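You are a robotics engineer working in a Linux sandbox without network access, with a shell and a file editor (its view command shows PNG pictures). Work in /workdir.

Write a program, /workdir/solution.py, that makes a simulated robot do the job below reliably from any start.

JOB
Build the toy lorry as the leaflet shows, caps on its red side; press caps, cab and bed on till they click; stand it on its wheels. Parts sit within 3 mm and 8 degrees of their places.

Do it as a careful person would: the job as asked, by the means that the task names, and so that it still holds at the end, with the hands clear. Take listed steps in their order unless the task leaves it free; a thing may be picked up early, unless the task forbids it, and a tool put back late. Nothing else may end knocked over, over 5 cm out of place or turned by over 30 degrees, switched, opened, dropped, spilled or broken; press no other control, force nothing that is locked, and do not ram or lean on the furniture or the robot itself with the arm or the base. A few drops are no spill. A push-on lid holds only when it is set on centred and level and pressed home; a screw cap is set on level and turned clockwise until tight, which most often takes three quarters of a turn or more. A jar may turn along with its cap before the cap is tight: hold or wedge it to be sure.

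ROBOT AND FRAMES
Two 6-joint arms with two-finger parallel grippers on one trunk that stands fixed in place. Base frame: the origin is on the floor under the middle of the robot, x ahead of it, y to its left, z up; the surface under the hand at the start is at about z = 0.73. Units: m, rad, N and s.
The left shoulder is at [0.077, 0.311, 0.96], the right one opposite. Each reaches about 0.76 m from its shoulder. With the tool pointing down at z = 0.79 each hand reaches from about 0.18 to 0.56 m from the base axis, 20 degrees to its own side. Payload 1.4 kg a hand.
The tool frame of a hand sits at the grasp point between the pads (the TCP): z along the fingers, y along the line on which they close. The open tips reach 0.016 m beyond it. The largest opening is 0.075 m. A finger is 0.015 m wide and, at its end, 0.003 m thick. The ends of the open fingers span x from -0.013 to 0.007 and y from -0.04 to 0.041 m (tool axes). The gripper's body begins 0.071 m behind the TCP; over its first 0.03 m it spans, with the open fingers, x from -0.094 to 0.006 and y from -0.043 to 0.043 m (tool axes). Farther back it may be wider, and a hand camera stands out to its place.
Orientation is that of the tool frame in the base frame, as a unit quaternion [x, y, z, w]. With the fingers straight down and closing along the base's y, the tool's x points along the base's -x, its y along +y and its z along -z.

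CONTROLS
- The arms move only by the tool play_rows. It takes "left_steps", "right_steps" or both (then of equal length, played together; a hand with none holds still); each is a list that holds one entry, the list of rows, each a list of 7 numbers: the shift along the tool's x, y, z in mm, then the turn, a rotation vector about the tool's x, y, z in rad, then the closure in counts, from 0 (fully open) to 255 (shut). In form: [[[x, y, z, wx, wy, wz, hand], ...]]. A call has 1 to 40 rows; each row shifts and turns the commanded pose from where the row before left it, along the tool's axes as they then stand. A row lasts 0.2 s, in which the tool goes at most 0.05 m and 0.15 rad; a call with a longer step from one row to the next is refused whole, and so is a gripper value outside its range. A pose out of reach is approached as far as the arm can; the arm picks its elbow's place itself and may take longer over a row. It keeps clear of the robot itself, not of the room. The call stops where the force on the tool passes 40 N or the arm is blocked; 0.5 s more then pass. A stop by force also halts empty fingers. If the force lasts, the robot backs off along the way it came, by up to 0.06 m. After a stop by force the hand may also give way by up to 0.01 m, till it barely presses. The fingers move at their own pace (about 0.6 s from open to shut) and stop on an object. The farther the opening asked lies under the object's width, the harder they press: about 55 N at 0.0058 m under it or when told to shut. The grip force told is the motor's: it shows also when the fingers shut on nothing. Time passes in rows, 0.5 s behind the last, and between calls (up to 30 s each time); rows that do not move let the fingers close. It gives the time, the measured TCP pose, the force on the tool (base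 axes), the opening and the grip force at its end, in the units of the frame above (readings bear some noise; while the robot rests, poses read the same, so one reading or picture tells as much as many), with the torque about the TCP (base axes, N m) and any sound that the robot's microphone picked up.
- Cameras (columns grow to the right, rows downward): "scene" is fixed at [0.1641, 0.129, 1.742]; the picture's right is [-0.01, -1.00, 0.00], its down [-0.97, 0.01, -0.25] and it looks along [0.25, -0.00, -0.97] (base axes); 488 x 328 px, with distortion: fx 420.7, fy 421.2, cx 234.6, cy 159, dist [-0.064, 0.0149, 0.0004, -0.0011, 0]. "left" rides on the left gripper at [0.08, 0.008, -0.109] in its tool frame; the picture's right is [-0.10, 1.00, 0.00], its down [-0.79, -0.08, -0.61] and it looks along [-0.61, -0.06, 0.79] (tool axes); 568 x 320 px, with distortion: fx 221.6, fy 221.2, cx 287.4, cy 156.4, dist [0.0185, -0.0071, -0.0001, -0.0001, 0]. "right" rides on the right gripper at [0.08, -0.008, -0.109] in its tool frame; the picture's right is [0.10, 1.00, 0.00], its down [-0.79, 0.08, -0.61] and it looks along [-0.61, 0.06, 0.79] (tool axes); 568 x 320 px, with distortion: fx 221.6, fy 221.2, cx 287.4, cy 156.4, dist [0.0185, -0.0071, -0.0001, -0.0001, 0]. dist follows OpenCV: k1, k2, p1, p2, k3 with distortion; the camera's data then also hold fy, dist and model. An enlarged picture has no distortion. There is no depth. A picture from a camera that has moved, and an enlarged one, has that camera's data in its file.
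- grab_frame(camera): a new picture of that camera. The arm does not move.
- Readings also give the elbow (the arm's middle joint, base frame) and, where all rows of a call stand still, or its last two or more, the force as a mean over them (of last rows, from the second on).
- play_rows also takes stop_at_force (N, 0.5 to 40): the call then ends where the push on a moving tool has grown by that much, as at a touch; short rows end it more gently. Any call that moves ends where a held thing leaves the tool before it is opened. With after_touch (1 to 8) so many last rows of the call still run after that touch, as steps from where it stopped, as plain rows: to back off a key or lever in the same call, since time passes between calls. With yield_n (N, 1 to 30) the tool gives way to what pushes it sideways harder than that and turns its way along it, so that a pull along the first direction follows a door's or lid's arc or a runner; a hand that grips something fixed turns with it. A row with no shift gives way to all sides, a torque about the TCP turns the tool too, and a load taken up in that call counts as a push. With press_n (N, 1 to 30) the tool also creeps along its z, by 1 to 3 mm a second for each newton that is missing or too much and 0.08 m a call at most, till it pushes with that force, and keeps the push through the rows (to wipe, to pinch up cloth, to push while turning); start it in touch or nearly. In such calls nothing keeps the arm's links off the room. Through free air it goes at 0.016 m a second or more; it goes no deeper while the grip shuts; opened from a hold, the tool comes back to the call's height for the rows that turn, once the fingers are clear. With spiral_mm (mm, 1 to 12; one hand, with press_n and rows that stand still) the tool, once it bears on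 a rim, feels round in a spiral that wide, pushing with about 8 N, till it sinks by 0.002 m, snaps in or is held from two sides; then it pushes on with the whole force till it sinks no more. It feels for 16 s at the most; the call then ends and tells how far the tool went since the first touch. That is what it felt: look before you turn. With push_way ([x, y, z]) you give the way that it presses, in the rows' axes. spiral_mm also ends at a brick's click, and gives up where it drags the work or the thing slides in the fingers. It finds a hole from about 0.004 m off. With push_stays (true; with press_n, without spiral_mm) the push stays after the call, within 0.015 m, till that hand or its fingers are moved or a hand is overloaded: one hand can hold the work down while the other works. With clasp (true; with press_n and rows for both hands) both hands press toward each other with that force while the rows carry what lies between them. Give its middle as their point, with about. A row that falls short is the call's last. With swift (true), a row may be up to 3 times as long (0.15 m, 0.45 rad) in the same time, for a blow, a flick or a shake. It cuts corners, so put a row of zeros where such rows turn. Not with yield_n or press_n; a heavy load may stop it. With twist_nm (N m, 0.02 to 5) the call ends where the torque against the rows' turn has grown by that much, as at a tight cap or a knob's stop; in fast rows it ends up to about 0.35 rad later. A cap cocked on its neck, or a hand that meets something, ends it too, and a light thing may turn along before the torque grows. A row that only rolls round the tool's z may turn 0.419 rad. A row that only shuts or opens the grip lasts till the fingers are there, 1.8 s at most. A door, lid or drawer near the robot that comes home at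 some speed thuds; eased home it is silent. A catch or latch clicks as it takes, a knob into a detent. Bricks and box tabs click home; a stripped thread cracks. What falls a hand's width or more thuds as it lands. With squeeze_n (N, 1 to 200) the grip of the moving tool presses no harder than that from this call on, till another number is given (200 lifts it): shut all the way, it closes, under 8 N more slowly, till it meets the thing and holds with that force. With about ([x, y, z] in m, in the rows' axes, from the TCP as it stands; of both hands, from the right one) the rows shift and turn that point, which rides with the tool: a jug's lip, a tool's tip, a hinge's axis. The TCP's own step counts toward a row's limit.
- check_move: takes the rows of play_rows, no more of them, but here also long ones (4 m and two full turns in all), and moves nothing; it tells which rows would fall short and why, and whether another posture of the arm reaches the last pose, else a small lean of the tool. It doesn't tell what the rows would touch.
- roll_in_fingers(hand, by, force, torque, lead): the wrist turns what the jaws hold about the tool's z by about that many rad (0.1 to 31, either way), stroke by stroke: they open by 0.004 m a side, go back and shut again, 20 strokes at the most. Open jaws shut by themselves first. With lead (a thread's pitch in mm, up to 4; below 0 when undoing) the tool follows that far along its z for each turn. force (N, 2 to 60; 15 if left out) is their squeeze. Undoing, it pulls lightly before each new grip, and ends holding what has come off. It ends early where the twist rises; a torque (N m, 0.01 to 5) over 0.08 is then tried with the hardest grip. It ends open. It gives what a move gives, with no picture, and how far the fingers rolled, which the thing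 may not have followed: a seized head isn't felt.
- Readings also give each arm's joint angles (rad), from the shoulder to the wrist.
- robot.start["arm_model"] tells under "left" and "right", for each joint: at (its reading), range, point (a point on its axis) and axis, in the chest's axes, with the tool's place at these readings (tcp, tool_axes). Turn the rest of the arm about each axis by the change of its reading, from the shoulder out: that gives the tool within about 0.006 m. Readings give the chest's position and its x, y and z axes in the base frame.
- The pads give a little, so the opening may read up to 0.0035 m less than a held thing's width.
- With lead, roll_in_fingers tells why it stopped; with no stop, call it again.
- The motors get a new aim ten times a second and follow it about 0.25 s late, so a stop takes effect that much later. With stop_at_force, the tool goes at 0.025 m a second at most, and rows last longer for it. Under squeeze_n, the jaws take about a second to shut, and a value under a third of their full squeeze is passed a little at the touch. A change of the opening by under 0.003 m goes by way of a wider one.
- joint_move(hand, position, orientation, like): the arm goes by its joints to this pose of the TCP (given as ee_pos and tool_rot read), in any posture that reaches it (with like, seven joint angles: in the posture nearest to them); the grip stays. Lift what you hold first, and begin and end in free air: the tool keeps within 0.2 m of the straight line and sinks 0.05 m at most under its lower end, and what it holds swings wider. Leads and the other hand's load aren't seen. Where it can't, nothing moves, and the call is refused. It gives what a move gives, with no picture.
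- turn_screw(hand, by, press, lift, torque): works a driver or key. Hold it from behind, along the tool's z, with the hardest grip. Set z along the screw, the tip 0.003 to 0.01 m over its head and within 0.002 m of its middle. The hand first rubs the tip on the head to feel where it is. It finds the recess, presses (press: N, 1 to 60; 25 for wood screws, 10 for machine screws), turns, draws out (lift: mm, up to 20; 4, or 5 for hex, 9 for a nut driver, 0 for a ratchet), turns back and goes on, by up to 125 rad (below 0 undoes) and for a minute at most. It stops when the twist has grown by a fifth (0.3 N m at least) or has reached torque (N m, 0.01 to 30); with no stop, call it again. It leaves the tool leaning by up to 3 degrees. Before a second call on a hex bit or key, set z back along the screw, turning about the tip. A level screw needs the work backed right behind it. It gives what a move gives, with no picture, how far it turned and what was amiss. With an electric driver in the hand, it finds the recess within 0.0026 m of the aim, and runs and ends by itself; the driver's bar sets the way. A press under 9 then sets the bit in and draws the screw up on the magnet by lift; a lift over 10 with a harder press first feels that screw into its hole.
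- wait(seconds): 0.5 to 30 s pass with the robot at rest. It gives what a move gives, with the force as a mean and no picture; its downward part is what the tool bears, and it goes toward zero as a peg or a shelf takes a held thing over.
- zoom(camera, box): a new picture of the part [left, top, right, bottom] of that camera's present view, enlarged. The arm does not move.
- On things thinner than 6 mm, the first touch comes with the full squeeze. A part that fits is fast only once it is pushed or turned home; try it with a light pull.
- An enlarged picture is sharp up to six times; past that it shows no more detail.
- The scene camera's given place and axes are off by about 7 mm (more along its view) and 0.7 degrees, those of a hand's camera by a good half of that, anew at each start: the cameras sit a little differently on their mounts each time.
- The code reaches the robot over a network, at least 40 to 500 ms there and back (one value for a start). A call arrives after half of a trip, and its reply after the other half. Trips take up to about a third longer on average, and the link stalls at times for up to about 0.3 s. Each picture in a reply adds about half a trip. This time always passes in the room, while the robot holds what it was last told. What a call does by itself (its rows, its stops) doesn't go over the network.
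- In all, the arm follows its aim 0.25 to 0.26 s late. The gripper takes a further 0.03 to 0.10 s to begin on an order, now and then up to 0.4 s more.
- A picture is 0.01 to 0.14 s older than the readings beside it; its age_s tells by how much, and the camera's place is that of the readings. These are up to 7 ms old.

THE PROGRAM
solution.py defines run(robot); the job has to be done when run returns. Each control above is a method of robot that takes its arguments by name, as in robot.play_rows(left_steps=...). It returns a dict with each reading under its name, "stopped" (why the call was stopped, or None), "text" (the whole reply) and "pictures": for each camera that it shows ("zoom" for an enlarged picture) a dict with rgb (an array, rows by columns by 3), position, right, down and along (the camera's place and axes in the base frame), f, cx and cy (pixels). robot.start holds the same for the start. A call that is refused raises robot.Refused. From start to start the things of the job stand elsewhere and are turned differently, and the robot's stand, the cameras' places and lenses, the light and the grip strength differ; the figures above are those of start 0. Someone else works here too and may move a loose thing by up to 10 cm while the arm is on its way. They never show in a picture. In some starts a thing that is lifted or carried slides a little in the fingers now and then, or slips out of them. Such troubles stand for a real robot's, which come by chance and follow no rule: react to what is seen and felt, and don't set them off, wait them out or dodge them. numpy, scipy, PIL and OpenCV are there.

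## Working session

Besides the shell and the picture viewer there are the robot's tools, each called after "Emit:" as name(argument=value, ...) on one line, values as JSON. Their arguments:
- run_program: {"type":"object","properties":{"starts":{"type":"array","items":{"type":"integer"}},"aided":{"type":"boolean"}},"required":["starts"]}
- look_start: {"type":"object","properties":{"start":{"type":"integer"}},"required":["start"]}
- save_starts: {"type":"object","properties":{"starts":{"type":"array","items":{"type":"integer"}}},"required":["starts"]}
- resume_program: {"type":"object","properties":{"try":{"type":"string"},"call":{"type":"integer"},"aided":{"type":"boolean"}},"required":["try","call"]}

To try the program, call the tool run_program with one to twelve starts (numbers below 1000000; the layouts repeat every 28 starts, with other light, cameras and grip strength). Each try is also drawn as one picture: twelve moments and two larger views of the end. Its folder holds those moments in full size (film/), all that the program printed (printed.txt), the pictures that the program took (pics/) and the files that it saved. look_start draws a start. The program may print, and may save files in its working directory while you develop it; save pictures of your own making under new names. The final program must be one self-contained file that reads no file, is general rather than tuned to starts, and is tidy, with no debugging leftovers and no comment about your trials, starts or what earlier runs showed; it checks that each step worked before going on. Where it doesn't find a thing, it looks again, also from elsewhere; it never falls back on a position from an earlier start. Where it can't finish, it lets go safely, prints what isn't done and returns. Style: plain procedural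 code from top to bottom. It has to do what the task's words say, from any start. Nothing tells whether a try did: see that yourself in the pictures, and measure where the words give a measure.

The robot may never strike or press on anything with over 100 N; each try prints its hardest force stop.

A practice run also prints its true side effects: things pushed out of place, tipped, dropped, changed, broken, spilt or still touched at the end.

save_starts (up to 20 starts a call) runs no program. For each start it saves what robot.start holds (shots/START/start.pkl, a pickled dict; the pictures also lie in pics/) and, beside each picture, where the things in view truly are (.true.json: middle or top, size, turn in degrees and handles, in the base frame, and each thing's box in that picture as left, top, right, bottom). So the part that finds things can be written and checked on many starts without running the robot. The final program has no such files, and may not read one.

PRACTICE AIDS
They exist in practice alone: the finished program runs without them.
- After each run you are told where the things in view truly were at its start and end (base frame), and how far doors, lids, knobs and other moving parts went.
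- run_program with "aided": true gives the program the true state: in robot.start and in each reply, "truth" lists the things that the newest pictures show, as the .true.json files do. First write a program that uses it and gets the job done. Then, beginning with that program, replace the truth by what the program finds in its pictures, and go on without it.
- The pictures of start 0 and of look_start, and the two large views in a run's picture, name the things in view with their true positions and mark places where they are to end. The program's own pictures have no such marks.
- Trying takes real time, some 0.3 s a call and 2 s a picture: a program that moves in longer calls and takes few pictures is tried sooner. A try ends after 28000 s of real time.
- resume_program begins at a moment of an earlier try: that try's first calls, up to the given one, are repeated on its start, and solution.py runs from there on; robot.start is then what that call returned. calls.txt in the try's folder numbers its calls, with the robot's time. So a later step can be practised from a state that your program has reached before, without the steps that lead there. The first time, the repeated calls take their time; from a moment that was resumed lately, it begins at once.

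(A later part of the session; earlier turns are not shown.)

```bash
cd /workdir && cat src/10_geometry.py src/20_shapes.py src/30_filter.py
```

```text
"""Builds the toy lorry on the two axles that stand in the jig, then stands it on its wheels.

The hand cameras find the parts by colour and measure them by fitting their outlines. A Kalman
filter joins these measurements and learns on the way how far each arm truly is from its readings.
"""
import functools
import itertools

import cv2
import numpy as np
from scipy.spatial import ConvexHull
from scipy.spatial.transform import Rotation

MM = 0.001
DEG = np.pi / 180
UP = np.array([0.0, 0.0, 1.0])
HANDS = ("left", "right")


class Record:
    """Named values."""

    def __init__(self, **values):
        self.__dict__.update(values)


class Setback(Exception):
    """An attempt at a step has failed."""


# ---------------------------------------------------------------- poses


def turn_x(a):
    c, s = np.cos(a), np.sin(a)
    return np.array([[1, 0, 0], [0, c, -s], [0, s, c]])


def turn_y(a):
    c, s = np.cos(a), np.sin(a)
    return np.array([[c, 0, s], [0, 1, 0], [-s, 0, c]])


def turn_z(a):
    c, s = np.cos(a), np.sin(a)
    return np.array([[c, -s, 0], [s, c, 0], [0, 0, 1]])


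def rotation(vector):
    return cv2.Rodrigues(np.array(vector, float))[0]


def rotation_vector(R):
    return Rotation.from_matrix(R).as_rotvec()


def pose(position=(0, 0, 0), R=np.eye(3)):
    T = np.eye(4)
    T[:3, :3], T[:3, 3] = R, position
    return T


def inverse(T):
    return pose(-T[:3, :3].T @ T[:3, 3], T[:3, :3].T)


def apply(T, points):
    return np.asarray(points) @ T[:3, :3].T + T[:3, 3]


def shifted(T, shift):
    return pose(T[:3, 3] + shift, T[:3, :3])


def nudged(T, step):
    """T after a shift and a turn about its own origin, both along the axes T is given in."""
    return pose(T[:3, 3] + step[:3], rotation(step[3:]) @ T[:3, :3])


def difference(A, B):
    """The step that nudges B to A."""
    return np.r_[A[:3, 3] - B[:3, 3], rotation_vector(A[:3, :3] @ B[:3, :3].T)]


def yaw_of(T):
    return np.arctan2(T[1, 0], T[0, 0])


def leaning(position, heading, lean):
    """A tool pose with the fingers down, leaning so that they point toward the heading."""
    return pose(position, turn_z(heading) @ turn_y(np.pi - lean))


def norm(v):
    return np.linalg.norm(v, axis=-1)


# ---------------------------------------------------------------- the arms

BASE = {"left": np.array([0.06, 0.3, 0.96]), "right": np.array([0.06, -0.3, 0.96])}
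OUTWARD = {"left": 1.0, "right": -1.0}
SHOULDER, UPPER_ARM, WRIST = 0.02, 0.264, 0.074
FOREARM, FOREARM_BEND = np.hypot(0.06, 0.245), np.arctan2(0.06, 0.245)
WRIST_TO_TCP = np.array([0.044, 0.0, 0.1663])
JOINT_LOW = np.array([-2.58, -1.535, 0.40, -1.535, -1.535, -2.059])
JOINT_HIGH = np.array([2.58, 2.059, 3.054, 1.535, 1.535, 2.059])


def arm_chain(hand, q):
    """Shoulder, elbow, forearm's end, wrist frame and tool pose for six joint angles."""
    swing, tilt = turn_z(q[0]), q[1] + q[2] + q[3]
    out = swing[:, 0]
    shoulder = BASE[hand] + SHOULDER * out
    elbow = shoulder + UPPER_ARM * (np.sin(q[1]) * out + np.cos(q[1]) * UP)
    slope = q[1] + q[2] - FOREARM_BEND
    end = elbow + FOREARM * (np.sin(slope) * out + np.cos(slope) * UP)
    wrist = pose(end + WRIST * (np.sin(tilt) * out + np.cos(tilt) * UP), swing @ turn_y(tilt))
    R = wrist[:3, :3] @ turn_x(q[4]) @ turn_z(q[5])
    return shoulder, elbow, end, wrist, pose(wrist[:3, 3] + R @ WRIST_TO_TCP, R)


def tool_pose(hand, q):
    return arm_chain(hand, q)[4]


def joint_angles(hand, T):
    """Joint angles for a tool pose, elbow up; a pose out of reach gives a straight elbow."""
    wrist = T[:3, 3] - T[:3, :3] @ WRIST_TO_TCP - BASE[hand]
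    swing = np.arctan2(wrist[1], wrist[0])
    R = turn_z(-swing) @ T[:3, :3]
    tilt = np.arctan2(R[0, 2], R[2, 2]) % (2 * np.pi)
    out = np.hypot(wrist[0], wrist[1]) - SHOULDER - WRIST * np.sin(tilt)
    up = wrist[2] - WRIST * np.cos(tilt)
    cosine = (out**2 + up**2 - UPPER_ARM**2 - FOREARM**2) / (2 * UPPER_ARM * FOREARM)
    bend = np.arccos(np.clip(cosine, -1, 1))
    lift = np.arctan2(out, up) - np.arctan2(FOREARM * np.sin(bend), UPPER_ARM + FOREARM * np.cos(bend))
    elbow = bend + FOREARM_BEND
    return np.array([swing, lift, elbow, tilt - lift - elbow,
                     -np.arcsin(np.clip(R[1, 2], -1, 1)), np.arctan2(R[1, 0], R[1, 1])])


def joint_room(q):
    """How far the nearest joint is from its end."""
    return min((q - JOINT_LOW).min(), (JOINT_HIGH - q).min())


def gravity_load(hand, q):
    """Rough torques of the arm's own weight on its joints, under which the joints flex."""
    shoulder, elbow, end, wrist, tool = arm_chain(hand, q)
    middle = wrist[:3, 3]
    masses = np.array([1.3, 1.0, 0.45, 1.0])
    centres = np.array([(shoulder + elbow) / 2, (elbow + end) / 2, (end + middle) / 2, middle + 0.05 * tool[:3, 2]])
    load = np.zeros(6)
    for joint, (origin, axis) in enumerate(zip((shoulder, elbow, end, middle), wrist[:3, [1, 1, 1, 0]].T)):
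        lever = masses[joint:] @ (centres[joint:] - origin)
        load[joint + 1] = 9.81 * (lever[0] * axis[1] - lever[1] * axis[0])
    return load


# ---------------------------------------------------------------- shapes
# Everything is made of convex shapes. A shape's tone says how it stands out from what is behind it.


def shape(points, tone=None, rounding=0.0, facing=None):
    """A convex shape given in mm; one with a facing is a flat mark seen from that side only."""
    points = np.array(points, float) * MM
    planes = None
    if facing is None:
        planes = np.unique(ConvexHull(points).equations.round(7), axis=0) - [0, 0, 0, rounding * MM]
    return Record(points=points, tone=tone, rounding=rounding * MM, facing=facing, planes=planes,
                           middle=(points.max(0) + points.min(0)) / 2, half=np.ptp(points, axis=0) / 2 + rounding * MM,
                           is_round=len(points) > 8)


def block(xs, ys, zs, tone=None, rounding=0.0, facing=None):
    spans = [(low + rounding, high - rounding) for low, high in (xs, ys, zs)]
    return shape(list(itertools.product(*spans)), tone, rounding, facing)


def ring(radius, z, x=0.0, corners=40):
    angles = np.arange(corners) * 2 * np.pi / corners
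    radius = radius * (1 + np.pi**2 / (3 * corners**2))
    return np.c_[x + radius * np.cos(angles), radius * np.sin(angles), np.full(corners, z)]


def drum(radius, low, high, tone=None, x=0.0, corners=40):
    return shape(np.r_[ring(radius, low, x, corners), ring(radius, high, x, corners)], tone)


def disc(radius, z, tone, x=0.0):
    return shape(ring(radius, z, x), tone, facing=UP)


TABLE_Z = 0.73
JIG_TOP, AXLE_LENGTH, AXLE_X = 18 * MM, 112 * MM, 55 * MM
CHASSIS_WIDTH, CHASSIS_DECK, AXLE_HEIGHT = 44 * MM, 18 * MM, 9 * MM
PEGS = (-63, -3, 35, 63)
PEG_LENGTH = 7 * MM
LEAFLET_SLOPE = 62 * DEG

SHAPES = {
    "table": [],
    "fingertips": [],
    "wheel": [drum(26, 0, 14, "dark"), disc(12.7, 14, "yellow")],
    "spacer": [shape(np.vstack([ring(r, z, corners=24) for r, z in ((5.15, 0), (5.5, 0.35), (5.5, 13.65), (5.15, 14))]),
                     "dark")],
    "cap": [shape(np.vstack([ring(6, 0, corners=24)] + [ring(3 + 3 * np.cos(a), 12 + 3 * np.sin(a), corners=24)
                                                      for a in np.linspace(0, np.pi / 2, 5)]), "red")],
    "chassis": [block((-85, 85), (-22, 22), (0, 18), "wood"),
                block((-42, 42), (-22, -22), (3, 15), "red", facing=(0, -1, 0))]
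               + [drum(3, 18, 25, x=x, corners=8) for x in PEGS],
    "cab": [block((-30, 30), (-23, 23), (0, 9), "blue"), block((-30, 8), (-23, 23), (9, 50), "blue", 2),
            block((8, 30), (-23, 23), (9, 27), "blue", 2)],
    "bed": [block((-50, 50), (-27, 27), (0, 28), "yellow")],
    "jig": [block((-85, 85), (-25, 25), (0, 18), "wood"), block((-106, 106), (-11, 11), (0, 6))],
    "stand": [block((-90, 162), (-450, 450), (810, 865)), drum(25, 865, 1700, x=-55, corners=8)],
    "axle": [shape(np.r_[ring(2, 0, corners=16), ring(2, 109, corners=16), ring(0.8, 112, corners=16)], "steel"),
             disc(6, 0, "light")],
    "leaflet": [block((-210, 210), (0, 300), (-150, 0)), block((-210, 210), (0, 300), (0, 0), "light", facing=UP)],
}
ROUND = ("wheel", "spacer", "cap", "axle")
HEIGHT = {"wheel": 14 * MM, "spacer": 14 * MM, "cap": 15 * MM, "chassis": 18 * MM, "cab": 50 * MM, "bed": 28 * MM,
          "jig": JIG_TOP}
WIDTH = {"wheel": 52 * MM, "spacer": 11 * MM, "cap": 12 * MM, "chassis": 44 * MM, "cab": 46 * MM, "bed": 54 * MM,
         "jig": 50 * MM}
LENGTH = {**WIDTH, "chassis": 170 * MM, "cab": 60 * MM, "bed": 100 * MM, "jig": 170 * MM}
PARTS = {"wheel": 4, "cab": 1, "bed": 1, "chassis": 1, "cap": 2, "spacer": 4}

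# A finger in slices along the tool's z: (z, x of its back, thickness), in mm. Its front is at x = 7.
FINGER = [(16, -4.9, 2.8), (7, -9, 4), (-8, -24, 7), (-16, -32, 9), (-34, -54, 16), (-49, -89, 22), (-56, -110, 24),
          (-71, -110, 24)]
FULL_OPENING = 75 * MM
PINCH = np.array([1.5, 0, 10]) * MM


def finger_slab(slices, side, opening, tone=None):
    half = opening / MM / 2
    return shape([(x, side * y, z) for z, back, thick in slices for x in (7, back) for y in (half, half + thick)], tone)


def gripper_shapes(opening):
    """The fingers and the body behind them, as far as they hide things from the hand's camera."""
    return [block((-94, 8), (-45, 45), (-95, -68))] + [
        finger_slab(slices, side, opening) for side in (-1, 1) for slices in (FINGER[:3], FINGER[2:5], FINGER[4:])]


# ---------------------------------------------------------------- what is known: a Kalman filter
# Each arm has 24 unknowns: joint offsets, joint flex, a passing joint error and the camera's seat.
# Each thing has 6: its pose on its parent, which is another thing or a hand.

OFFSET, FLEX, PASSING, SEAT = (slice(6 * k, 6 * k + 6) for k in range(4))
PASSING_SPREAD = np.array([3.0, 3.0, 3.0, 3.5, 3.5, 3.5]) * 1e-3
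PASSING_TRAVEL = np.array([0.01, 0.3, 0.3, 0.3, 0.05, 0.05])
ARM_SPREAD = np.r_[np.array([1.2, 2.5, 2.5, 2.5, 2.0, 2.0]) * DEG, np.array([0, 2, 3.5, 10, 10, 0]) * 1e-3,
                   PASSING_SPREAD, np.array([3, 3, 7]) * MM, [0.35 * DEG] * 3]


def spread(shift, turn):
    """Six standard deviations from shifts in mm and turns in degrees."""
    return np.r_[np.broadcast_to(shift, 3) * MM, np.broadcast_to(turn, 3) * DEG]


def lying_spread(kind, T):
    """How little is known of a thing that rests somewhere near T on the table."""
    return spread((50, 50, 0.1), (0.1, 0.1, 0 if kind in ROUND and abs(T[2, 2]) > 0.9 else 15))


def cross_matrix(v):
    return np.array([[0, -v[2], v[1]], [v[2], 0, -v[0]], [-v[1], v[0], 0]])


def to_twist(origin, axes):
    """Maps a step about origin, along axes, to a twist of the base frame."""
    return np.block([[axes, cross_matrix(origin) @ axes], [np.zeros((3, 3)), axes]])


def start_filter(w):
    """The joint offsets may be large, but they leave the tool near its reading in a usual posture."""
    w.P = np.diag(np.r_[ARM_SPREAD, ARM_SPREAD]**2)
    for hand, arm in w.arms.items():
        usual = leaning((0.4, 0.15 * OUTWARD[hand], 0.85), 0, 0)
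        J = np.linalg.solve(to_twist(usual[:3, 3], np.eye(3)), tool_twists(w, arm, joint_angles(hand, usual)))[:3]
        learn(w, J, np.eye(3) / (10 * MM)**2, np.zeros(3))


def rows_of(w, thing):
    first = 48 + 6 * w.things.index(thing)
    return np.arange(first, first + 6)


def add_thing(w, kind, parent, T, deviations):
    thing = Record(kind=kind, parent=parent, T=T, spread=deviations, shapes=SHAPES[kind], seen=0, missed=0, direction=0)
    w.things.append(thing)
    w.P = np.pad(w.P, (0, 6))
    w.P[-6:, -6:] = np.diag(deviations**2)
    return thing


def drop_thing(w, thing):
    for child in children(w, thing):
        drop_thing(w, child)
    rows = rows_of(w, thing)
    w.P = np.delete(np.delete(w.P, rows, 0), rows, 1)
    w.things.remove(thing)


def children(w, parent):
    return [thing for thing in w.things if thing.parent is parent]


def family(w, thing):
    return [thing] + [member for child in children(w, thing) for member in family(w, child)]


def loose(w, kind):
    return [thing for thing in children(w, w.table) if thing.kind == kind]


def joint_error(arm, q):
    return arm.x[OFFSET] + arm.x[FLEX] * gravity_load(arm.hand, q) + arm.x[PASSING]


def true_joints(arm):
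    return arm.q + joint_error(arm, arm.q)


def where(item):
    """The best estimate of a thing's or a tool's true pose."""
    if item is None:
        return np.eye(4)
    if item.kind == "arm":
        return tool_pose(item.hand, true_joints(item))
    return where(item.parent) @ item.T


def reading_for(arm, true):
    """The joint readings at which the joints truly have these angles."""
    return true - joint_error(arm, true - arm.x[OFFSET])


def camera_pose(arm):
    return where(arm) @ arm.mount @ nudged(np.eye(4), arm.x[SEAT])


def tool_twists(w, arm, q):
    true = q + joint_error(arm, q)
    T = tool_pose(arm.hand, true)
    steps = [difference(tool_pose(arm.hand, true + 1e-5 * e), T) / 1e-5 for e in np.eye(6)]
    joints = to_twist(T[:3, 3], np.eye(3)) @ np.transpose(steps)
    J = np.zeros((6, len(w.P)))
    J[:, arm.rows[:18]] = np.hstack([joints, joints * gravity_load(arm.hand, q), joints])
    return J


def twists(w, item):
    """How a thing's or a tool's pose depends on the unknowns."""
    if item is None:
        return np.zeros((6, len(w.P)))
    if item.kind == "arm":
        return tool_twists(w, item, item.q)
    J = twists(w, item.parent)
    J[:, rows_of(w, item)] = to_twist(where(item)[:3, 3], where(item.parent)[:3, :3])
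    return J


def camera_twists(w, arm):
    J, C = twists(w, arm), camera_pose(arm)
    J[:, arm.rows[SEAT]] = to_twist(C[:3, 3], C[:3, :3])
    return J


def note_joints(w, arm, q):
    """Takes new joint readings; the passing error fades with the way gone."""
    way = abs(q - arm.q) + 0.01 * norm(q - arm.q)
    kept = np.exp(-np.maximum(way / PASSING_TRAVEL, norm(q - arm.q) / 0.6))
    rows = arm.rows[PASSING]
    arm.q = q
    arm.x[PASSING] *= kept
    w.P[rows] *= kept[:, None]
    w.P[:, rows] *= kept
    w.P[rows, rows] += (1 - kept**2) * PASSING_SPREAD**2


def loosen(w, thing, deviations):
    """The thing may have moved on its parent by about so much."""
    rows = rows_of(w, thing)
    w.P[rows, rows] += deviations**2


def seat(w, thing, parent, T, deviations):
    """The thing is known to sit on parent at T."""
    rows = rows_of(w, thing)
    w.P[rows], w.P[:, rows] = 0, 0
    thing.parent, thing.T = parent, T
    loosen(w, thing, deviations)


def hand_over(w, thing, parent):
    """The thing stays where it is and from now on moves with parent."""
    T, frame, rows = where(thing), where(parent), rows_of(w, thing)
    A = np.eye(len(w.P))
    A[rows] = np.linalg.solve(to_twist(T[:3, 3], frame[:3, :3]), twists(w, thing) - twists(w, parent))
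    w.P = A @ w.P @ A.T
    thing.parent, thing.T = parent, inverse(frame) @ T


def learn(w, J, weight, pull):
    """Takes in a measurement of J times the unknowns, given as an information matrix and vector."""
    PJ = w.P @ J.T
    gain = PJ @ np.linalg.inv(np.eye(len(J)) + weight @ J @ PJ)
    step = gain @ pull
    w.P -= gain @ weight @ PJ.T
    w.P = (w.P + w.P.T) / 2
    for arm in w.arms.values():
        arm.x += step[arm.rows]
    for thing, own in zip(w.things, step[48:].reshape(-1, 6)):
        thing.T = nudged(thing.T, own)
```

```bash
cd /workdir && cat src/40_vision.py src/50_motion.py src/55_room.py
```

```text
# ---------------------------------------------------------------- measuring in pictures


def tone_of(tone, rgb):
    """A number that is higher on a shape of that tone than around it."""
    r, g, b = rgb[..., 0], rgb[..., 1], rgb[..., 2]
    if tone in ("dark", "light", "steel"):
        return (-0.5 if tone == "dark" else 0.5) * np.log((r + g + b) / 3 + 12)
    more, less = {"yellow": (g, b), "wood": (r, b), "red": (r, g), "blue": (b, r)}[tone]
    return (more - less) / (more + less + 20)


def pixels(view, points):
    return points[..., :2] / points[..., 2:] * view.f + view.centre


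def rays(view, uv):
    uv = np.asarray(uv, float)
    return np.concatenate([(uv - view.centre) / view.f, np.ones(uv.shape[:-1] + (1,))], -1)


def on_level(view, uv, z):
    """Where the sight lines through these pixels meet the level z, in the base frame."""
    C = camera_pose(view.arm)
    along = rays(view, uv) @ C[:3, :3].T
    return C[:3, 3] + along * (z - C[2, 3]) / np.minimum(along[..., 2:], -1e-3)


def in_view(view, uv, margin):
    return np.all((uv > margin) & (uv < np.array(view.rgb.shape[1::-1]) - 1 - margin), axis=-1)


def colours(view, uv):
    grid = uv.reshape(len(uv), -1, 2).astype(np.float32)
    return cv2.remap(view.rgb, grid, None, cv2.INTER_LINEAR, borderMode=cv2.BORDER_REPLICATE).reshape(*uv.shape[:-1], 3)


def solids_in_view(w, view, but):
    """The planes, in the camera's frame, of all that may hide the thing `but`."""
    to_camera = inverse(camera_pose(view.arm))
    bodies = [(where(t), t.shapes, 0.3 * MM) for t in w.things if t is not but]
    if but.kind != "fingertips":
        bodies.append((where(view.arm), gripper_shapes(view.opening), 0.6 * MM))
    return [s.planes @ inverse(to_camera @ T) - [0, 0, 0, margin]
            for T, shapes, margin in bodies for s in shapes if s.planes is not None]


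def crossed(points, planes, reach=0.993):
    """Which sight lines pass through the convex solid before reach times the way to the points."""
    slope = points @ planes[:, :3].T
    meet = -planes[:, 3] / np.where(abs(slope) < 1e-12, 1e-12, slope)
    enter = np.where(slope < 0, meet, 0).max(1, initial=0)
    return enter < np.where(slope >= 0, meet, reach).min(1, initial=reach)


def shape_outline(view, s, M):
    """Points on the outline of one shape at the pose M in the camera's frame, and outward normals in the picture."""
    corners = apply(M, s.points)
    if corners[:, 2].min() < 0.01:
        return None
    if s.facing is not None and M[:3, :3] @ s.facing @ corners.mean(0) > -0.15 * norm(corners.mean(0)):
        return None
    uv = pixels(view, corners)
    order = cv2.convexHull(uv.astype(np.float32), returnPoints=False).ravel()
    ahead = np.roll(order, -1)
    side = uv[ahead] - uv[order]
    ends = np.cumsum(norm(side))
    if s.facing is not None and ends[-1] < 30:
        return None
    count = int(np.clip(ends[-1] / 4, 12, 240))
    along = (np.arange(count) + 0.5) * ends[-1] / count
    k = np.searchsorted(ends, along)
    share = (1 - (ends[k] - along) / norm(side[k]))[:, None]
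    near, far = corners[order[k]], corners[ahead[k]]
    share = share * near[:, 2:] / (share * near[:, 2:] + (1 - share) * far[:, 2:])
    points = near + share * (far - near)
    normals = side[k][:, ::-1] * [1, -1] / norm(side[k])[:, None]
    outward = np.c_[normals, -np.sum(normals * points[:, :2], 1) / points[:, 2]]
    return points + s.rounding * outward / norm(outward)[:, None], normals


def outline(view, thing, M, solids):
    """The visible outline: points, normals and which shape each belongs to; and the share that is visible."""
    found, total = [], 0
    own = [(s, s.planes @ inverse(M)) for s in thing.shapes if s.planes is not None]
    for number, s in enumerate(thing.shapes):
        drawn = s.tone and shape_outline(view, s, M)
        if not drawn:
            continue
        points, normals = drawn
        beside = [rays(view, pixels(view, points) + k * normals) * points[:, 2:] for k in (-2, 2)]
        keep = np.ones(len(points), bool)
        for other, planes in own:
            if other is not s and s.facing is None:
                keep &= ~crossed(beside[1], planes, 9)
        total += keep.sum()
        keep &= in_view(view, pixels(view, points), 4)
        for planes in solids:
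            keep &= ~crossed(beside[1], planes) & ~crossed(beside[0], planes, 0.97)
        found.append((points[keep], normals[keep], np.full(keep.sum(), number)))
    if not found:
        return np.zeros((0, 3)), np.zeros((0, 2)), np.zeros(0, int), 0.0
    points, normals, numbers = (np.concatenate(part) for part in zip(*found))
    return points, normals, numbers, len(points) / max(total, 1)


def edge_profiles(view, thing, points, normals, numbers, reach):
    """Across each outline point, from -reach to reach pixels: how like its edge it looks, and the colour slope."""
    across = np.arange(-reach - 2, reach + 3)[:, None, None] * normals[:, None, None]
    along = np.array([-1.5, 0, 1.5])[:, None] * (normals[:, ::-1] * [1, -1])[:, None, None]
    rgb = colours(view, pixels(view, points)[:, None, None] + across + along).mean(2)
    score = np.zeros((len(points), 2 * reach + 1))
    for number in np.unique(numbers):
        tone, own = thing.shapes[number].tone, numbers == number
        level = tone_of(tone, rgb[own])
        drop = (level[:, :-4] + 2 * level[:, 1:-3] - 2 * level[:, 3:-1] - level[:, 4:]) / 3
        score[own] = abs(drop) if tone == "steel" else drop
    slope = norm(rgb[:, 3:-1] - rgb[:, 1:-3])
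    return np.maximum(score, 0) / (abs(score) + 0.08), slope


def best_shift(score, normals, reach):
    """The shift in the picture that lays the most outline points on edges."""
    steps = np.arange(-reach, reach + 1)
    shifts = np.stack(np.meshgrid(steps, steps), -1).reshape(-1, 2)
    shifts = shifts[norm(shifts) <= reach]
    places = np.rint(shifts @ normals.T).astype(int) + reach
    total = score[np.arange(len(normals)), places].mean(1) * (1 - 0.15 * (norm(shifts) / reach)**2)
    return shifts[total.argmax()]


def nearest_edges(score, slope, expected, width):
    """For each outline point the offset of its edge, to a fraction of a pixel, and the edge's strength."""
    reach = score.shape[1] // 2
    offsets, rows = np.arange(-reach, reach + 1), np.arange(len(score))
    peak = (score * np.exp(-0.5 * ((offsets - expected[:, None]) / width)**2)).argmax(1)
    strength = score[rows, peak]
    peak = np.where(abs(offsets - offsets[peak, None]) <= 1, slope * (score + 0.1), -1)[:, 1:-1].argmax(1) + 1
    before, top, after = (slope[rows, peak + k] for k in (-1, 0, 1))
    fraction = 0.5 * (before - after) / np.minimum(before + after - 2 * top, -1e-6)
    return offsets[peak] + np.clip(fraction, -1, 1), strength


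def edge_equations(view, thing, M, points, normals, numbers):
    """How each edge offset changes with a step of M, and with a bias in the size of its shape."""
    along = np.c_[normals, -np.sum(normals * points[:, :2], 1) / points[:, 2]] * view.f / points[:, 2:]
    return np.hstack([along, np.cross(points - M[:3, 3], along), np.eye(len(thing.shapes))[numbers]])


def fit(w, view, thing, start=None, reach=None):
    """Fits a thing's outline to the picture, from its estimated pose or from start. None if it is hidden."""
    C = camera_pose(view.arm)
    expected = inverse(C) @ where(thing)
    M = expected if start is None else inverse(C) @ start
    J = np.linalg.solve(to_twist(where(thing)[:3, 3], C[:3, :3]), twists(w, thing) - camera_twists(w, view.arm))
    noise = spread(0.1 + 0.25 * norm(M[:3, 3]) / MM / view.f, 0.12)**2
    doubt = J @ w.P @ J.T + np.diag(noise)
    if reach is None:
        reach = 3 + 3 * view.f * np.sqrt(np.trace(doubt[:3, :3])) / norm(M[:3, 3])
    solids = solids_in_view(w, view, thing)
    prior = np.eye(6 + len(thing.shapes)) / 0.5**2
    prior[:6, :6] = np.linalg.inv(doubt)
    for width in (None, 4, 2.5, 1.5, 1.5):
        points, normals, numbers, share = outline(view, thing, M, solids)
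        if len(points) < 8:
            return None
        span = int(2 * width + 1 if width else np.clip(reach, 4, 45))
        score, slope = edge_profiles(view, thing, points, normals, numbers, span)
        guess = np.zeros(len(points)) if width else normals @ best_shift(score, normals, span)
        width = width or np.clip(span / 4, 2, 6)
        offsets, strength = nearest_edges(score, slope, guess, width)
        A = edge_equations(view, thing, M, points, normals, numbers)
        gone = np.r_[difference(M, expected), np.zeros(len(thing.shapes))]
        for _ in range(4):
            trust = strength**2 / (1 + ((offsets - guess) / (0.5 * width))**2)**2 / 0.45**2
            step = np.linalg.solve(A.T * trust @ A + prior, A.T @ (trust * offsets) - prior @ gone)
            guess = A @ step
        linear_about, M = M, nudged(M, step[:6])
    H, pull = A.T * trust @ A, A.T @ (trust * offsets)
    blend = H[:6, 6:] @ np.linalg.inv(H[6:, 6:] + prior[6:, 6:])
    weight = H[:6, :6] - blend @ H[6:, :6]
    pull = pull[:6] - blend @ pull[6:] + weight @ difference(linear_about, expected)
    soften = np.linalg.inv(np.eye(6) + weight * noise)
    agree = (abs(offsets - guess) < 1.2) & (strength > 0.3)
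    moved = difference(M, expected)
    return Record(J=J, weight=soften @ weight, pull=soften @ pull, support=agree.mean(), share=share,
                           merit=2 * agree.sum() - len(agree), surprise=np.sqrt(moved @ prior[:6, :6] @ moved),
                           contrast=np.percentile(strength[numbers == numbers[0]], 25), pose=C @ M)


def accept(w, thing, found):
    learn(w, found.J, found.weight, found.pull)
    thing.seen, thing.missed = thing.seen + 1, 0


# ---------------------------------------------------------------- moving an arm
# The joints are soft: each trails its aim by its friction, so aims are set relative to the readings.

STIFFNESS = np.array([80, 80, 80, 10, 10, 10])
IDLE_LAG, LAG_PER_LOAD = np.array([4, 3, 3, 5, 5.5, 5.5]) * 1e-3, np.array([0, 1.8, 1.8, 4, 4, 0]) * 1e-3


def reading_pose(reply, hand):
    return pose(reply[hand + "_ee_pos"], Rotation.from_quat(reply[hand + "_tool_rot"]).as_matrix())


def take_readings(w, reply):
    for hand, arm in w.arms.items():
        note_joints(w, arm, joint_angles(hand, reading_pose(reply, hand)))
        arm.opening, arm.force = reply[hand + "_width"], np.array(reply[hand + "_contact_force"])


def play(w, arm, aims, **options):
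    """Plays one row for each of these joint aims and gives the last reply."""
    poses = [tool_pose(arm.hand, q) for q in [arm.aim] + list(aims)]
    steps = [inverse(a) @ b for a, b in zip(poses, poses[1:])]
    rows = [[*(step[:3, 3] / MM).tolist(), *rotation_vector(step[:3, :3]).tolist(), arm.closure] for step in steps]
    for first in range(0, len(rows), 40):
        reply = w.robot.play_rows(**{arm.hand + "_steps": [rows[first:first + 40]]}, **options)
        take_readings(w, reply)
        if reply["stopped"]:
            break
    arm.aim = arm.q if reply["stopped"] else aims[-1]
    return reply


def between(hand, a, b, stride):
    """Joint angles from after a up to b, so spaced that the tool goes at most stride from one to the next."""
    poses = [tool_pose(hand, q) for q in np.linspace(a, b, 7)]
    fastest = np.max([[norm(d[:3]), norm(d[3:])] for d in map(difference, poses[1:], poses)], 0)
    return list(np.linspace(a, b, 2 + int(6 * max(fastest / (stride, 0.13))))[1:])


def friction_lag(arm, q):
    return IDLE_LAG + LAG_PER_LOAD * abs(gravity_load(arm.hand, q))


def follow(w, arm, places, stride=40 * MM, **options):
    """Leads the joint readings through these places."""
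    aims, last = [arm.aim], arm.q
    lead = (arm.aim - arm.q) / friction_lag(arm, arm.q)
    for place in places:
        way = np.where(abs(place - last) > 1e-3, np.sign(place - last), arm.way)
        lead = np.where(way == arm.way, np.clip(lead, -2.2, 2.2), 0.85 * way)
        aims += between(arm.hand, aims[-1], place + lead * friction_lag(arm, place), stride)
        arm.way, last = way, place
    return play(w, arm, aims[1:], **options)


def glide(w, arm, *goals):
    """Moves the tool along straight lines through these true poses."""
    poses = []
    for start, goal in zip((where(arm),) + goals, goals):
        step = difference(goal, start)
        count = 1 + int(max(norm(step[:3]) / (10 * MM), norm(step[3:]) / 0.1))
        poses += [nudged(start, step * share) for share in np.linspace(0, 1, count + 1)[1:]]
    return follow(w, arm, [reading_for(arm, joint_angles(arm.hand, T)) for T in poses])


def push_down(w, arm, force):
    """Sets the joint aims so far beyond where the joints are that the pinch point pushes down with this force."""
    heights = [apply(tool_pose(arm.hand, true_joints(arm) + step), PINCH)[2] for step in np.r_[np.eye(6), np.zeros((1, 6))] * 1e-5]
    levers = (heights[:6] - heights[6]) / 1e-5
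    aim = arm.q - force * levers / STIFFNESS
    arm.way = np.zeros(6)
    return play(w, arm, between(arm.hand, arm.aim, aim, 10 * MM) + [aim])


def set_opening(w, arm, opening):
    arm.closure = int(np.clip(round(255 * (1 - opening / FULL_OPENING)), 0, 255))
    return play(w, arm, [arm.aim] * 2)


# ---------------------------------------------------------------- keeping clear of things
# The arm and its load are spheres (x, y, z, radius); all else is boxes with rounded upright edges.

PARKED = np.array([0.6, 0.0, 1.6, 1.3, 0.0, 0.0])
ROOM_TO_TRAVEL, ROOM_TO_WORK, ROOM_TO_TOUCH = 22 * MM, 12 * MM, 2.5 * MM


@functools.lru_cache(None)
def hand_spheres(opening_mm):
    depths, backs, thicknesses = np.array(FINGER[::-1]).T
    spheres = []
    for z in (14.6, 10, 5, 0, -6, -12, -19, -27, -36, -46, -58):
        back, r = np.interp(z, depths, backs), np.interp(z, depths, thicknesses) / 2
        spheres += [(x, side * (opening_mm / 2 + r), z, r) for side in (-1, 1)
                    for x in np.linspace(7 - r, back + r, 3 if z > 0 else 6)]
    spheres += [(x, y, -84, 15) for x in np.linspace(-82, -6, 6) for y in np.linspace(-32, 32, 5)]
    spheres += [(-44, 0, z, 38) for z in (-115, -140)] + [(89, 0, -121, 21)]
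    spheres += [(x, 0, -140 + 0.2 * x, 16) for x in (0, 20, 40, 60)]
    return np.array(spheres) * MM


def load_spheres(w, thing, T):
    """Points on a thing, and on all that sits on it, were it at the pose T."""
    spheres = []
    for member in family(w, thing):
        for s in member.shapes:
            grid = itertools.product(*[np.linspace(-h, h, 2 + int(h / (10 * MM))) for h in s.half])
            points = s.points[::1 + len(s.points) // 24] if s.is_round else s.middle + np.array(list(grid))
            spheres += list(apply(T @ inverse(where(thing)) @ where(member), points))
    return np.pad(spheres, ((0, 0), (0, 1)))


def tool_spheres(w, arm):
    loads = [load_spheres(w, thing, thing.T) for thing in children(w, arm)]
    return np.vstack([hand_spheres(round(arm.opening / MM))] + loads)


def arm_spheres(hand, q, on_tool):
    shoulder, elbow, end, wrist, tool = arm_chain(hand, q)
    links = np.r_[np.linspace(elbow, end, 6), [wrist[:3, 3], (shoulder + elbow) / 2]]
    return np.r_[np.c_[links, np.full(len(links), 48 * MM)], np.c_[apply(tool, on_tool[:, :3]), on_tool[:, 3]]]


def obstacles(w, arm, room, near=(), without=()):
    """All that the arm can hit and the room to leave around it; the things in `near` need hardly any."""
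    skipped = [member for thing in children(w, arm) + list(without) for member in family(w, thing)]
    touched = [member for thing in near if thing is not w.table for member in family(w, thing)]
    boxes = [(pose((0, 0, TABLE_Z - 1)), (2, 2, 1), 0, ROOM_TO_TOUCH if near else room)]
    for thing in w.things:
        needed = ROOM_TO_TOUCH if thing in touched else room + (15 * MM if thing.kind == "leaflet" else 0)
        boxes += [(where(thing) @ pose(s.middle), s.half, s.half[0] * s.is_round, needed)
                  for s in thing.shapes if s.planes is not None and thing not in skipped]
    for other in w.arms.values():
        if other is not arm and not near:
            bulk = np.array([(-44, 0, -80, 85), (0, 0, -10, 45), (80, 0, -121, 35)]) * MM
            boxes += [(pose(s[:3]), s[[3, 3, 3]], s[3], room) for s in arm_spheres(other.hand, true_joints(other), bulk)]
    poses, halves, corners, rooms = (np.array(column, float) for column in zip(*boxes))
    return Record(poses=poses, halves=halves[:, None], corners=corners[:, None], rooms=rooms)


def freedom(scene, spheres):
    """For each obstacle, the gap to the nearest sphere as a share of the room it should have."""
    out = abs((spheres[:, :3] - scene.poses[:, None, :3, 3]) @ scene.poses[:, :3, :3]) - scene.halves
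    x, y, z = out[..., 0] + scene.corners, out[..., 1] + scene.corners, out[..., 2]
    side = np.hypot(np.maximum(x, 0), np.maximum(y, 0)) + np.minimum(np.maximum(x, y), 0) - scene.corners
    gaps = np.hypot(np.maximum(side, 0), np.maximum(z, 0)) + np.minimum(np.maximum(side, z), 0)
    return (gaps - spheres[:, 3]).min(1) / scene.rooms


def ways_out(hand, q):
    """Lists of joint angles that lead from q up into free air."""
    T = tool_pose(hand, q)
    inward = -turn_z(q[0])[:, 0]
    steps = [0.05 * UP, 0.1 * UP, 0.06 * UP + 0.05 * inward, -0.06 * T[:3, 2], 0.12 * UP + 0.1 * inward]
    raised = [np.clip(joint_angles(hand, shifted(T, step)), JOINT_LOW + 0.04, JOINT_HIGH - 0.04) for step in steps]
    tucked = np.r_[q[0], PARKED[1:3], np.clip(q[1:4].sum() - PARKED[1:3].sum(), -1.3, 1.3), q[4:]]
    return [[]] + [[r] for r in raised] + [[r, tucked] for r in raised[:4]]


def travel(w, arm, goal):
    """Takes the arm through free air to these true joint angles, by the shortest route that leaves room."""
    scene, on_tool, start = obstacles(w, arm, ROOM_TO_TRAVEL), tool_spheres(w, arm), true_joints(arm)
    ends = [(arm_spheres(arm.hand, q, on_tool[:1])[-1, :3], freedom(scene, arm_spheres(arm.hand, q, on_tool)))
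            for q in (start, goal)]

    @functools.lru_cache(None)
    def lack(a, b):
        worst = 0
        for q in between(arm.hand, np.array(a), np.array(b), 20 * MM):
            spheres = arm_spheres(arm.hand, q, on_tool)
            wanted = np.min([free - 0.1 + norm(spheres[8, :3] - place) / 0.2 for place, free in ends], 0)
            worst = max(worst, (np.minimum(wanted, 1) - freedom(scene, spheres)).max())
            if worst > 0.7:
                return np.inf
        return worst

    routes = [[start] + out + back[::-1] + [goal]
              for out in ways_out(arm.hand, start) for back in ways_out(arm.hand, goal)]
    _, route = cheapest([(norm(np.diff(route, axis=0)).sum(), route) for route in routes],
                        lambda route: 20 * max(lack(tuple(a), tuple(b)) for a, b in zip(route, route[1:])))
    if route is None:
        raise Setback(f"the {arm.hand} arm finds no free way")
    follow(w, arm, [reading_for(arm, q) for q in route[1:]])


def cheapest(options, further):
    """The lowest total cost and its item, among (cost, item) pairs whose further cost takes time to work out."""
    best = (np.inf, None)
    for cost, item in sorted(options, key=lambda option: option[0]):
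        if cost >= best[0]:
            break
        cost += further(item)
        if cost < best[0]:
            best = (cost, item)
    return best


def park(w, arm):
    goal = PARKED * [OUTWARD[arm.hand], 1, 1, 1, 1, 1]
    if norm(true_joints(arm) - goal) > 0.2:
        travel(w, arm, goal)
```

```bash
cd /workdir && cat src/60_looking.py src/65_survey.py
```

```text
# ---------------------------------------------------------------- finding things

PLAINEST_FIRST = ("wheel", "jig", "cab", "bed", "chassis", "axle", "cap", "spacer")


def picture_pose(shot):
    return pose(shot["position"], Rotation.from_matrix(np.c_[shot["right"], shot["down"], shot["along"]]).as_matrix())


def picture(w, arm, about=None):
    """A view from the arm's camera, enlarged on the given points."""
    size = np.array(arm.lens["rgb"].shape[1::-1], float)
    corner, span = np.zeros(2), size
    if about is not None:
        seen = apply(inverse(camera_pose(arm)), about)
        uv = seen[:, :2] / np.maximum(seen[:, 2:], 0.01) * arm.lens["f"] + (arm.lens["cx"], arm.lens["cy"])
        low, high = np.clip(uv.min(0), 0, size), np.clip(uv.max(0), 0, size)
        span = size * np.clip(max((high - low + 24) / size), 0.2, 1)
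        corner = np.clip((low + high - span) / 2, 0, size - span)
    box = np.r_[corner, np.minimum(corner + span, size)].round(1).tolist()
    shot = w.robot.zoom(camera=arm.hand, box=box)["pictures"]["zoom"]
    note_joints(w, arm, joint_angles(arm.hand, picture_pose(shot) @ inverse(arm.mount)))
    return Record(arm=arm, q=arm.q, rgb=(shot["rgb"] * arm.gains).astype(np.float32), f=shot["f"],
                           centre=np.array([shot["cx"], shot["cy"]]) - 0.5, opening=arm.opening)


def balance_colours(view):
    """Most of a view from above is grey: the table, the hand and the robot's stand."""
    rgb = view.rgb.reshape(-1, 3) + 1
    level = rgb.mean(1, keepdims=True)
    gains = 1 / np.median((rgb / level)[level[:, 0] > np.median(level)], 0)
    view.arm.gains = view.arm.gains * gains
    view.rgb *= gains


def best_fit(w, view, thing, starts, reach=None):
    """The best of the fits from several starting poses, fitted once more."""
    fits = [found for found in (fit(w, view, thing, start, reach) for start in starts) if found]
    return fit(w, view, thing, max(fits, key=lambda found: found.merit).pose, 4) if fits else None


def find_fingertips(w, view):
    """Learns from a view of the open fingers how the camera sits on the hand."""
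    tips = add_thing(w, "fingertips", view.arm, np.eye(4), spread(0.3, 0.2))
    tips.shapes = [finger_slab(slices, side, view.opening, tone)
                   for side in (-1, 1) for slices, tone in ((FINGER[:3], "dark"), (FINGER[2:5], None))]
    along = camera_pose(view.arm)[:3, 2]
    found = best_fit(w, view, tips, [shifted(where(tips), depth * MM * along) for depth in range(-21, 22, 7)], 45)
    good = found is not None and found.support > 0.7
    if good:
        accept(w, tips, found)
    drop_thing(w, tips)
    return good


def colour_masks(view):
    rgb = cv2.GaussianBlur(view.rgb, (0, 0), 0.6)
    red, yellow, level = tone_of("red", rgb), tone_of("yellow", rgb), rgb.mean(2)
    around = cv2.medianBlur(np.clip(level, 0, 255).astype(np.uint8), 41)
    wood = (red > 0.045) & (yellow > 0.02) & (yellow < 0.3)
    pale = cv2.blur(yellow - red, (3, 3)) > 0.04
    return {"wheel": yellow > 0.3, "cab": red + yellow < -0.14, "bed": yellow > 0.3, "chassis": wood & pale,
            "jig": wood & ~pale & (red < 0.22), "cap": red > 0.22, "spacer": (level < 0.62 * around) & (red < 0.12)}


def hull_in_picture(view, points):
    return cv2.convexHull(pixels(view, points).astype(np.float32))


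def covered_by(view, things):
    """The pixels that these things and the hand itself take up."""
    mask = np.zeros(view.rgb.shape[:2], np.uint8)
    to_camera = inverse(camera_pose(view.arm))
    for T, shapes in [(where(view.arm), gripper_shapes(view.opening))] + [(where(t), t.shapes) for t in things]:
        for points in (apply(to_camera @ T, s.points) for s in shapes):
            if points[:, 2].min() > 0.005:
                cv2.fillConvexPoly(mask, np.rint(hull_in_picture(view, points)).astype(np.int32), 1)
    return cv2.dilate(mask, np.ones((5, 5))) > 0


def resting(kind, R):
    """The pose on the table, with its middle over the origin, of a part that is turned by R."""
    points = np.vstack([s.points for s in SHAPES[kind] if s.tone]) @ R.T
    return pose(np.r_[-(points.max(0) + points.min(0))[:2] / 2, -points[:, 2].min()], R)


def coloured_points(kind):
    """The corners of that part of a thing which shows in its colour mask."""
    return np.vstack([s.points for s in SHAPES[kind][kind == "wheel":] if s.tone])


def guesses(view, kind, blob, rests):
    """Poses at which a part of this kind would look like the blob (a convex hull in the picture), best first."""
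    to_camera, area = inverse(camera_pose(view.arm)), cv2.contourArea(blob)
    points, found = coloured_points(kind), []

    def under_middle(hull, level):
        m = cv2.moments(hull)
        return on_level(view, (m["m10"] / m["m00"], m["m01"] / m["m00"]), level) * (1, 1, 0)

    for R in rests:
        rest = shifted(resting(kind, R), TABLE_Z * UP)
        level = apply(rest, points)[:, 2].mean()
        middle = under_middle(blob, level)
        for yaw in [0] if kind in ROUND and abs(R[2, 2]) > 0.9 else np.arange(0, 360, 10) * DEG:
            T = pose(middle, turn_z(yaw)) @ rest
            if apply(to_camera @ T, points)[:, 2].min() < 0.02:
                break
            hull = hull_in_picture(view, apply(to_camera @ T, points))
            if not 0.3 < area / cv2.contourArea(hull) < 3:
                break
            T = shifted(T, middle - under_middle(hull, level))
            hull = hull_in_picture(view, apply(to_camera @ T, points))
            shared = cv2.intersectConvexConvex(hull, blob)[0]
            found.append((shared / (area + cv2.contourArea(hull) - shared), T))
    return [T for overlap, T in sorted(found, key=lambda guess: -guess[0]) if overlap > 0.5]


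def blobs(w, view, mask, farthest):
    """Convex hulls of the patches in the mask that may be something on the open table."""
    to_camera = inverse(camera_pose(view.arm))
    screens = [s.planes @ inverse(to_camera @ where(t)) for t in w.things if t.kind in ("stand", "leaflet")
               for s in t.shapes if s.planes is not None]
    grey = abs(tone_of("wood", view.rgb)) < 0.07
    for contour in cv2.findContours(mask.astype(np.uint8), cv2.RETR_EXTERNAL, cv2.CHAIN_APPROX_SIMPLE)[0]:
        corners = contour.reshape(-1, 1, 2) + np.array([(-0.5, 0), (0.5, 0), (0, -0.5), (0, 0.5)])
        hull = cv2.convexHull(corners.reshape(-1, 2).astype(np.float32))
        x, y, wide, high = cv2.boundingRect(contour)
        place = on_level(view, [(x + wide / 2, y + high / 2)], TABLE_Z)
        if (7 < cv2.contourArea(hull) < 1.8 * mask[y:y + high, x:x + wide].sum()
                and place[0, 0] > 0.1 and norm(place[0, :2]) < farthest
                and grey[max(y - 8, 0):y + high + 8, max(x - 8, 0):x + wide + 8].mean() > 0.15
                and not any(crossed(apply(to_camera, place), planes)[0] for planes in screens)):
            yield hull


def is_good(found, support=0.65):
    return found is not None and found.support > support and found.surprise < 5


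def measure(w, view, thing):
    """Fits a known thing where it should be. True if it is there."""
    found = fit(w, view, thing)
    if found is None or found.share < 0.3:
        return False
    if not is_good(found):
        found = fit(w, view, thing, found.pose, 5) or found
    if thing.kind in ("cab", "chassis") and thing.parent is w.table and not children(w, thing):
        found = facing_right_way(w, view, thing, found)
    if is_good(found):
        accept(w, thing, found)
    return is_good(found)


def stripe_seen(view, T):
    """Above zero where the red stripe shows on a chassis at the pose T, below zero where it should but doesn't."""
    M = inverse(camera_pose(view.arm)) @ T
    points = apply(M, [(x, -CHASSIS_WIDTH / 2, AXLE_HEIGHT) for x in np.linspace(-35 * MM, 35 * MM, 15)])
    high = 12 * MM * view.f * (M[:3, 1] @ points[7]) / norm(points[7])**2
    if high < 2.5 or points[:, 2].min() < 0.01:
        return 0
    uv = pixels(view, points)
    rgb = colours(view, uv[None])[0]
    return np.sign(tone_of("red", rgb) - 0.2)[in_view(view, uv, 2) & (tone_of("wood", rgb) > 0.12)].sum()


def facing_right_way(w, view, thing, found):
    """Weighs which end is the front, turns the thing round if it is the other one, and gives the fit that holds."""
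    half_turn = pose(R=turn_z(np.pi))
    thing.T = thing.T @ half_turn
    other = fit(w, view, thing, found.pose @ half_turn, 5)
    if other and (is_good(found) or is_good(other)):
        stripe = stripe_seen(view, found.pose) - stripe_seen(view, other.pose)
        thing.direction += found.merit - other.merit if thing.kind == "cab" else stripe
    if thing.direction < 0:
        thing.direction = -thing.direction
        return other
    thing.T = thing.T @ half_turn
    return found


def is_gone(w, view, thing, mask):
    """Whether the thing's place is in plain view and shows hardly any of its colour."""
    M = inverse(camera_pose(view.arm)) @ where(thing)
    if outline(view, thing, M, solids_in_view(w, view, thing))[3] < 0.7:
        return False
    hull = hull_in_picture(view, apply(M, coloured_points(thing.kind)))
    place = cv2.fillConvexPoly(np.zeros(mask.shape, np.uint8), np.rint(hull).astype(np.int32), 1)
    near = cv2.dilate(place, np.ones((7, 7))) > 0
    return place.sum() > 25 and mask[near].sum() < 0.2 * place.sum()


def take_in(w, view, kind, starts, unseen):
    """Fits a part to a blob: a known one that may be there, or else a new one. Gives the thing, or None."""
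    on_table = inverse(where(w.table)) @ starts[0]
    thing = add_thing(w, kind, w.table, on_table, lying_spread(kind, on_table))
    found = best_fit(w, view, thing, starts, 8)
    if found is not None:
        thing.T = nudged(thing.T, difference(found.pose, where(thing)) * (thing.spread > 10 * MM))
        found = fit(w, view, thing, found.pose, 4)
    if not is_good(found, 0.72) or found.share < 0.6 or (kind == "spacer" and found.contrast < 0.55):
        drop_thing(w, thing)
        return None
    thing.shapes = []
    for known in [other for other in loose(w, kind) if other in unseen]:
        apart = norm(found.pose[:2, 3] - where(known)[:2, 3])
        again = fit(w, view, known, pose(found.pose[:3, 3], where(known)[:3, :3]), 8) if apart < 0.06 else None
        if is_good(again):
            accept(w, known, again)
            drop_thing(w, thing)
            return known
        if apart < WIDTH[kind] and not children(w, known):
            thing.seen = known.seen
            drop_thing(w, known)
    thing.shapes = SHAPES[kind]
    found = fit(w, view, thing, found.pose, 4) or found
    accept(w, thing, found)
    return thing


def measure_all(w, view):
    """Measures the known things in a view, the plainest first, and gives those that are there."""
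    note_joints(w, view.arm, view.q)
    return [thing for kind in PLAINEST_FIRST for thing in w.things if thing.kind == kind and measure(w, view, thing)]


def notice(w, view, kinds=PARTS, farthest=1.0):
    """Measures the known things in a view and takes in the parts that no known thing explains."""
    seen = measure_all(w, view)
    unseen = [t for t in children(w, w.table) if t.kind in PLAINEST_FIRST and t not in seen and not children(w, t)]
    masks = colour_masks(view)
    for kind in kinds:
        present = [t for t in w.things if t.kind in PLAINEST_FIRST and t not in unseen]
        for blob in blobs(w, view, masks[kind] & ~covered_by(view, present), farthest):
            starts = guesses(view, kind, blob, [np.eye(3)])[:4]
            thing = starts and take_in(w, view, kind, starts, unseen)
            unseen = [other for other in unseen if other is not thing]
    for thing in unseen:
        if thing.kind in PARTS and thing in loose(w, thing.kind) and is_gone(w, view, thing, masks[thing.kind]):
            thing.missed += 1
            if thing.missed >= min(thing.seen, 2):
                drop_thing(w, thing)


def find_leaflet(w, views):
    """The leaflet stands behind the jig: tries its light sheet at all places there."""
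    edges = [(x, 0, 0, 1) for x in range(-200, 201, 25)] + [(side * 210, y, -side, 0) for side in (-1, 1)
                                                           for y in range(20, 200, 25)]
    pairs = np.array([[(x + k * dx, y + k * dy, 0) for k in (9, -9)] for x, y, dx, dy in edges]) * MM
    behind = where(w.jig) @ pose(R=turn_z(0 if where(w.jig)[:2, 1] @ where(w.jig)[:2, 3] > 0 else np.pi))
    places = [behind @ pose((x * MM, y * MM, 0), turn_z(yaw * DEG) @ turn_x(LEAFLET_SLOPE))
              for x in range(-240, 241, 15) for y in range(40, 280, 8) for yaw in range(-15, 16, 3)]
    points = np.array([apply(T, pairs) for T in places], np.float32)
    score = np.zeros(len(places))
    for view in views:
        note_joints(w, view.arm, view.q)
        light = np.where(covered_by(view, []), np.nan, tone_of("light", view.rgb)).astype(np.float32)
        seen = apply(inverse(camera_pose(view.arm)).astype(np.float32), points).reshape(len(places), -1, 3)
        uv = np.where(seen[..., 2:] > 0.02, pixels(view, seen), -9).astype(np.float32)
        level = cv2.remap(light, uv, None, cv2.INTER_NEAREST, borderValue=np.nan)
        score += np.nansum(np.clip(level[:, ::2] - level[:, 1::2], -0.15, 0.15), 1)
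    add_thing(w, "leaflet", w.table, inverse(where(w.table)) @ places[score.argmax()], spread(0, 0))


def read_survey(w, views):
    """Finds the big parts first, which shows where the jig and the leaflet are, and then all the rest."""
    for view in views:
        notice(w, view, ("wheel", "cab", "bed", "chassis", "jig"), farthest=0.75)
    jigs = sorted(loose(w, "jig"), key=lambda thing: thing.seen)
    if not jigs:
        return False
    w.jig = jigs.pop()
    for thing in jigs:
        drop_thing(w, thing)
    w.axles = [add_thing(w, "axle", w.jig, pose((x, 0, JIG_TOP)), spread((0.3, 0.3, 0.1), (0.2, 0.2, 0)))
               for x in (-AXLE_X, AXLE_X)]
    find_leaflet(w, views)
    for view in views:
        notice(w, view)
    return True


# ---------------------------------------------------------------- looking round

NEAR_LOOK, FAR_LOOK = (0.1, 1.8, 1.42), (0.55, 1.15, 1.42)
FIRST_LOOKS = [(12, NEAR_LOOK, 0), (-22, NEAR_LOOK, 0)] + [(swing, FAR_LOOK, 0) for swing in (-55, -28, -2, 24)]
FURTHER_LOOKS = [(swing, FAR_LOOK, roll) for swing in (-42, -15, 12) for roll in (-80, 80)] + [
    (swing, NEAR_LOOK, roll) for swing in (-45, 0, 40) for roll in (-70, 70)]


def look_posture(arm, look):
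    swing, reach, roll = look
    return np.r_[swing * DEG * OUTWARD[arm.hand], reach, 0, roll * DEG]


def call_on(w, arm):
    """Parks the other arm, so that this one has the table to itself."""
    for other in w.arms.values():
        if other is not arm:
            park(w, other)
    w.busy = arm


def learn_camera(w, arm):
    """Finds the camera's colour cast, and its seat from a look at the open fingers."""
    tips = np.array([(7, y, z) for y in (-55, 55) for z in (24, -30)]) * MM
    for look in FIRST_LOOKS:
        travel(w, arm, look_posture(arm, look))
        balance_colours(picture(w, arm))
        if find_fingertips(w, picture(w, arm, apply(where(arm), tips))):
            return
    raise Setback(f"the {arm.hand} camera does not show the fingers")


def survey(w):
    """Looks over the whole table with both hands and finds the jig and the parts."""
    views = []
    for arm in w.arms.values():
        call_on(w, arm)
        learn_camera(w, arm)
        set_opening(w, arm, 0)
    for looks in (FIRST_LOOKS, FURTHER_LOOKS):
        for arm in sorted(w.arms.values(), key=lambda arm: arm is not w.busy):
            call_on(w, arm)
            for look in looks:
                travel(w, arm, look_posture(arm, look))
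                views.append(picture(w, arm))
        if read_survey(w, views):
            kit = [thing for thing in children(w, w.table) if thing.seen > 2]
            w.bench = ConvexHull(np.vstack([corners_of(thing, where(thing)) for thing in kit])[:, :2]).equations
            return
    raise Setback("the jig is not to be seen")
```

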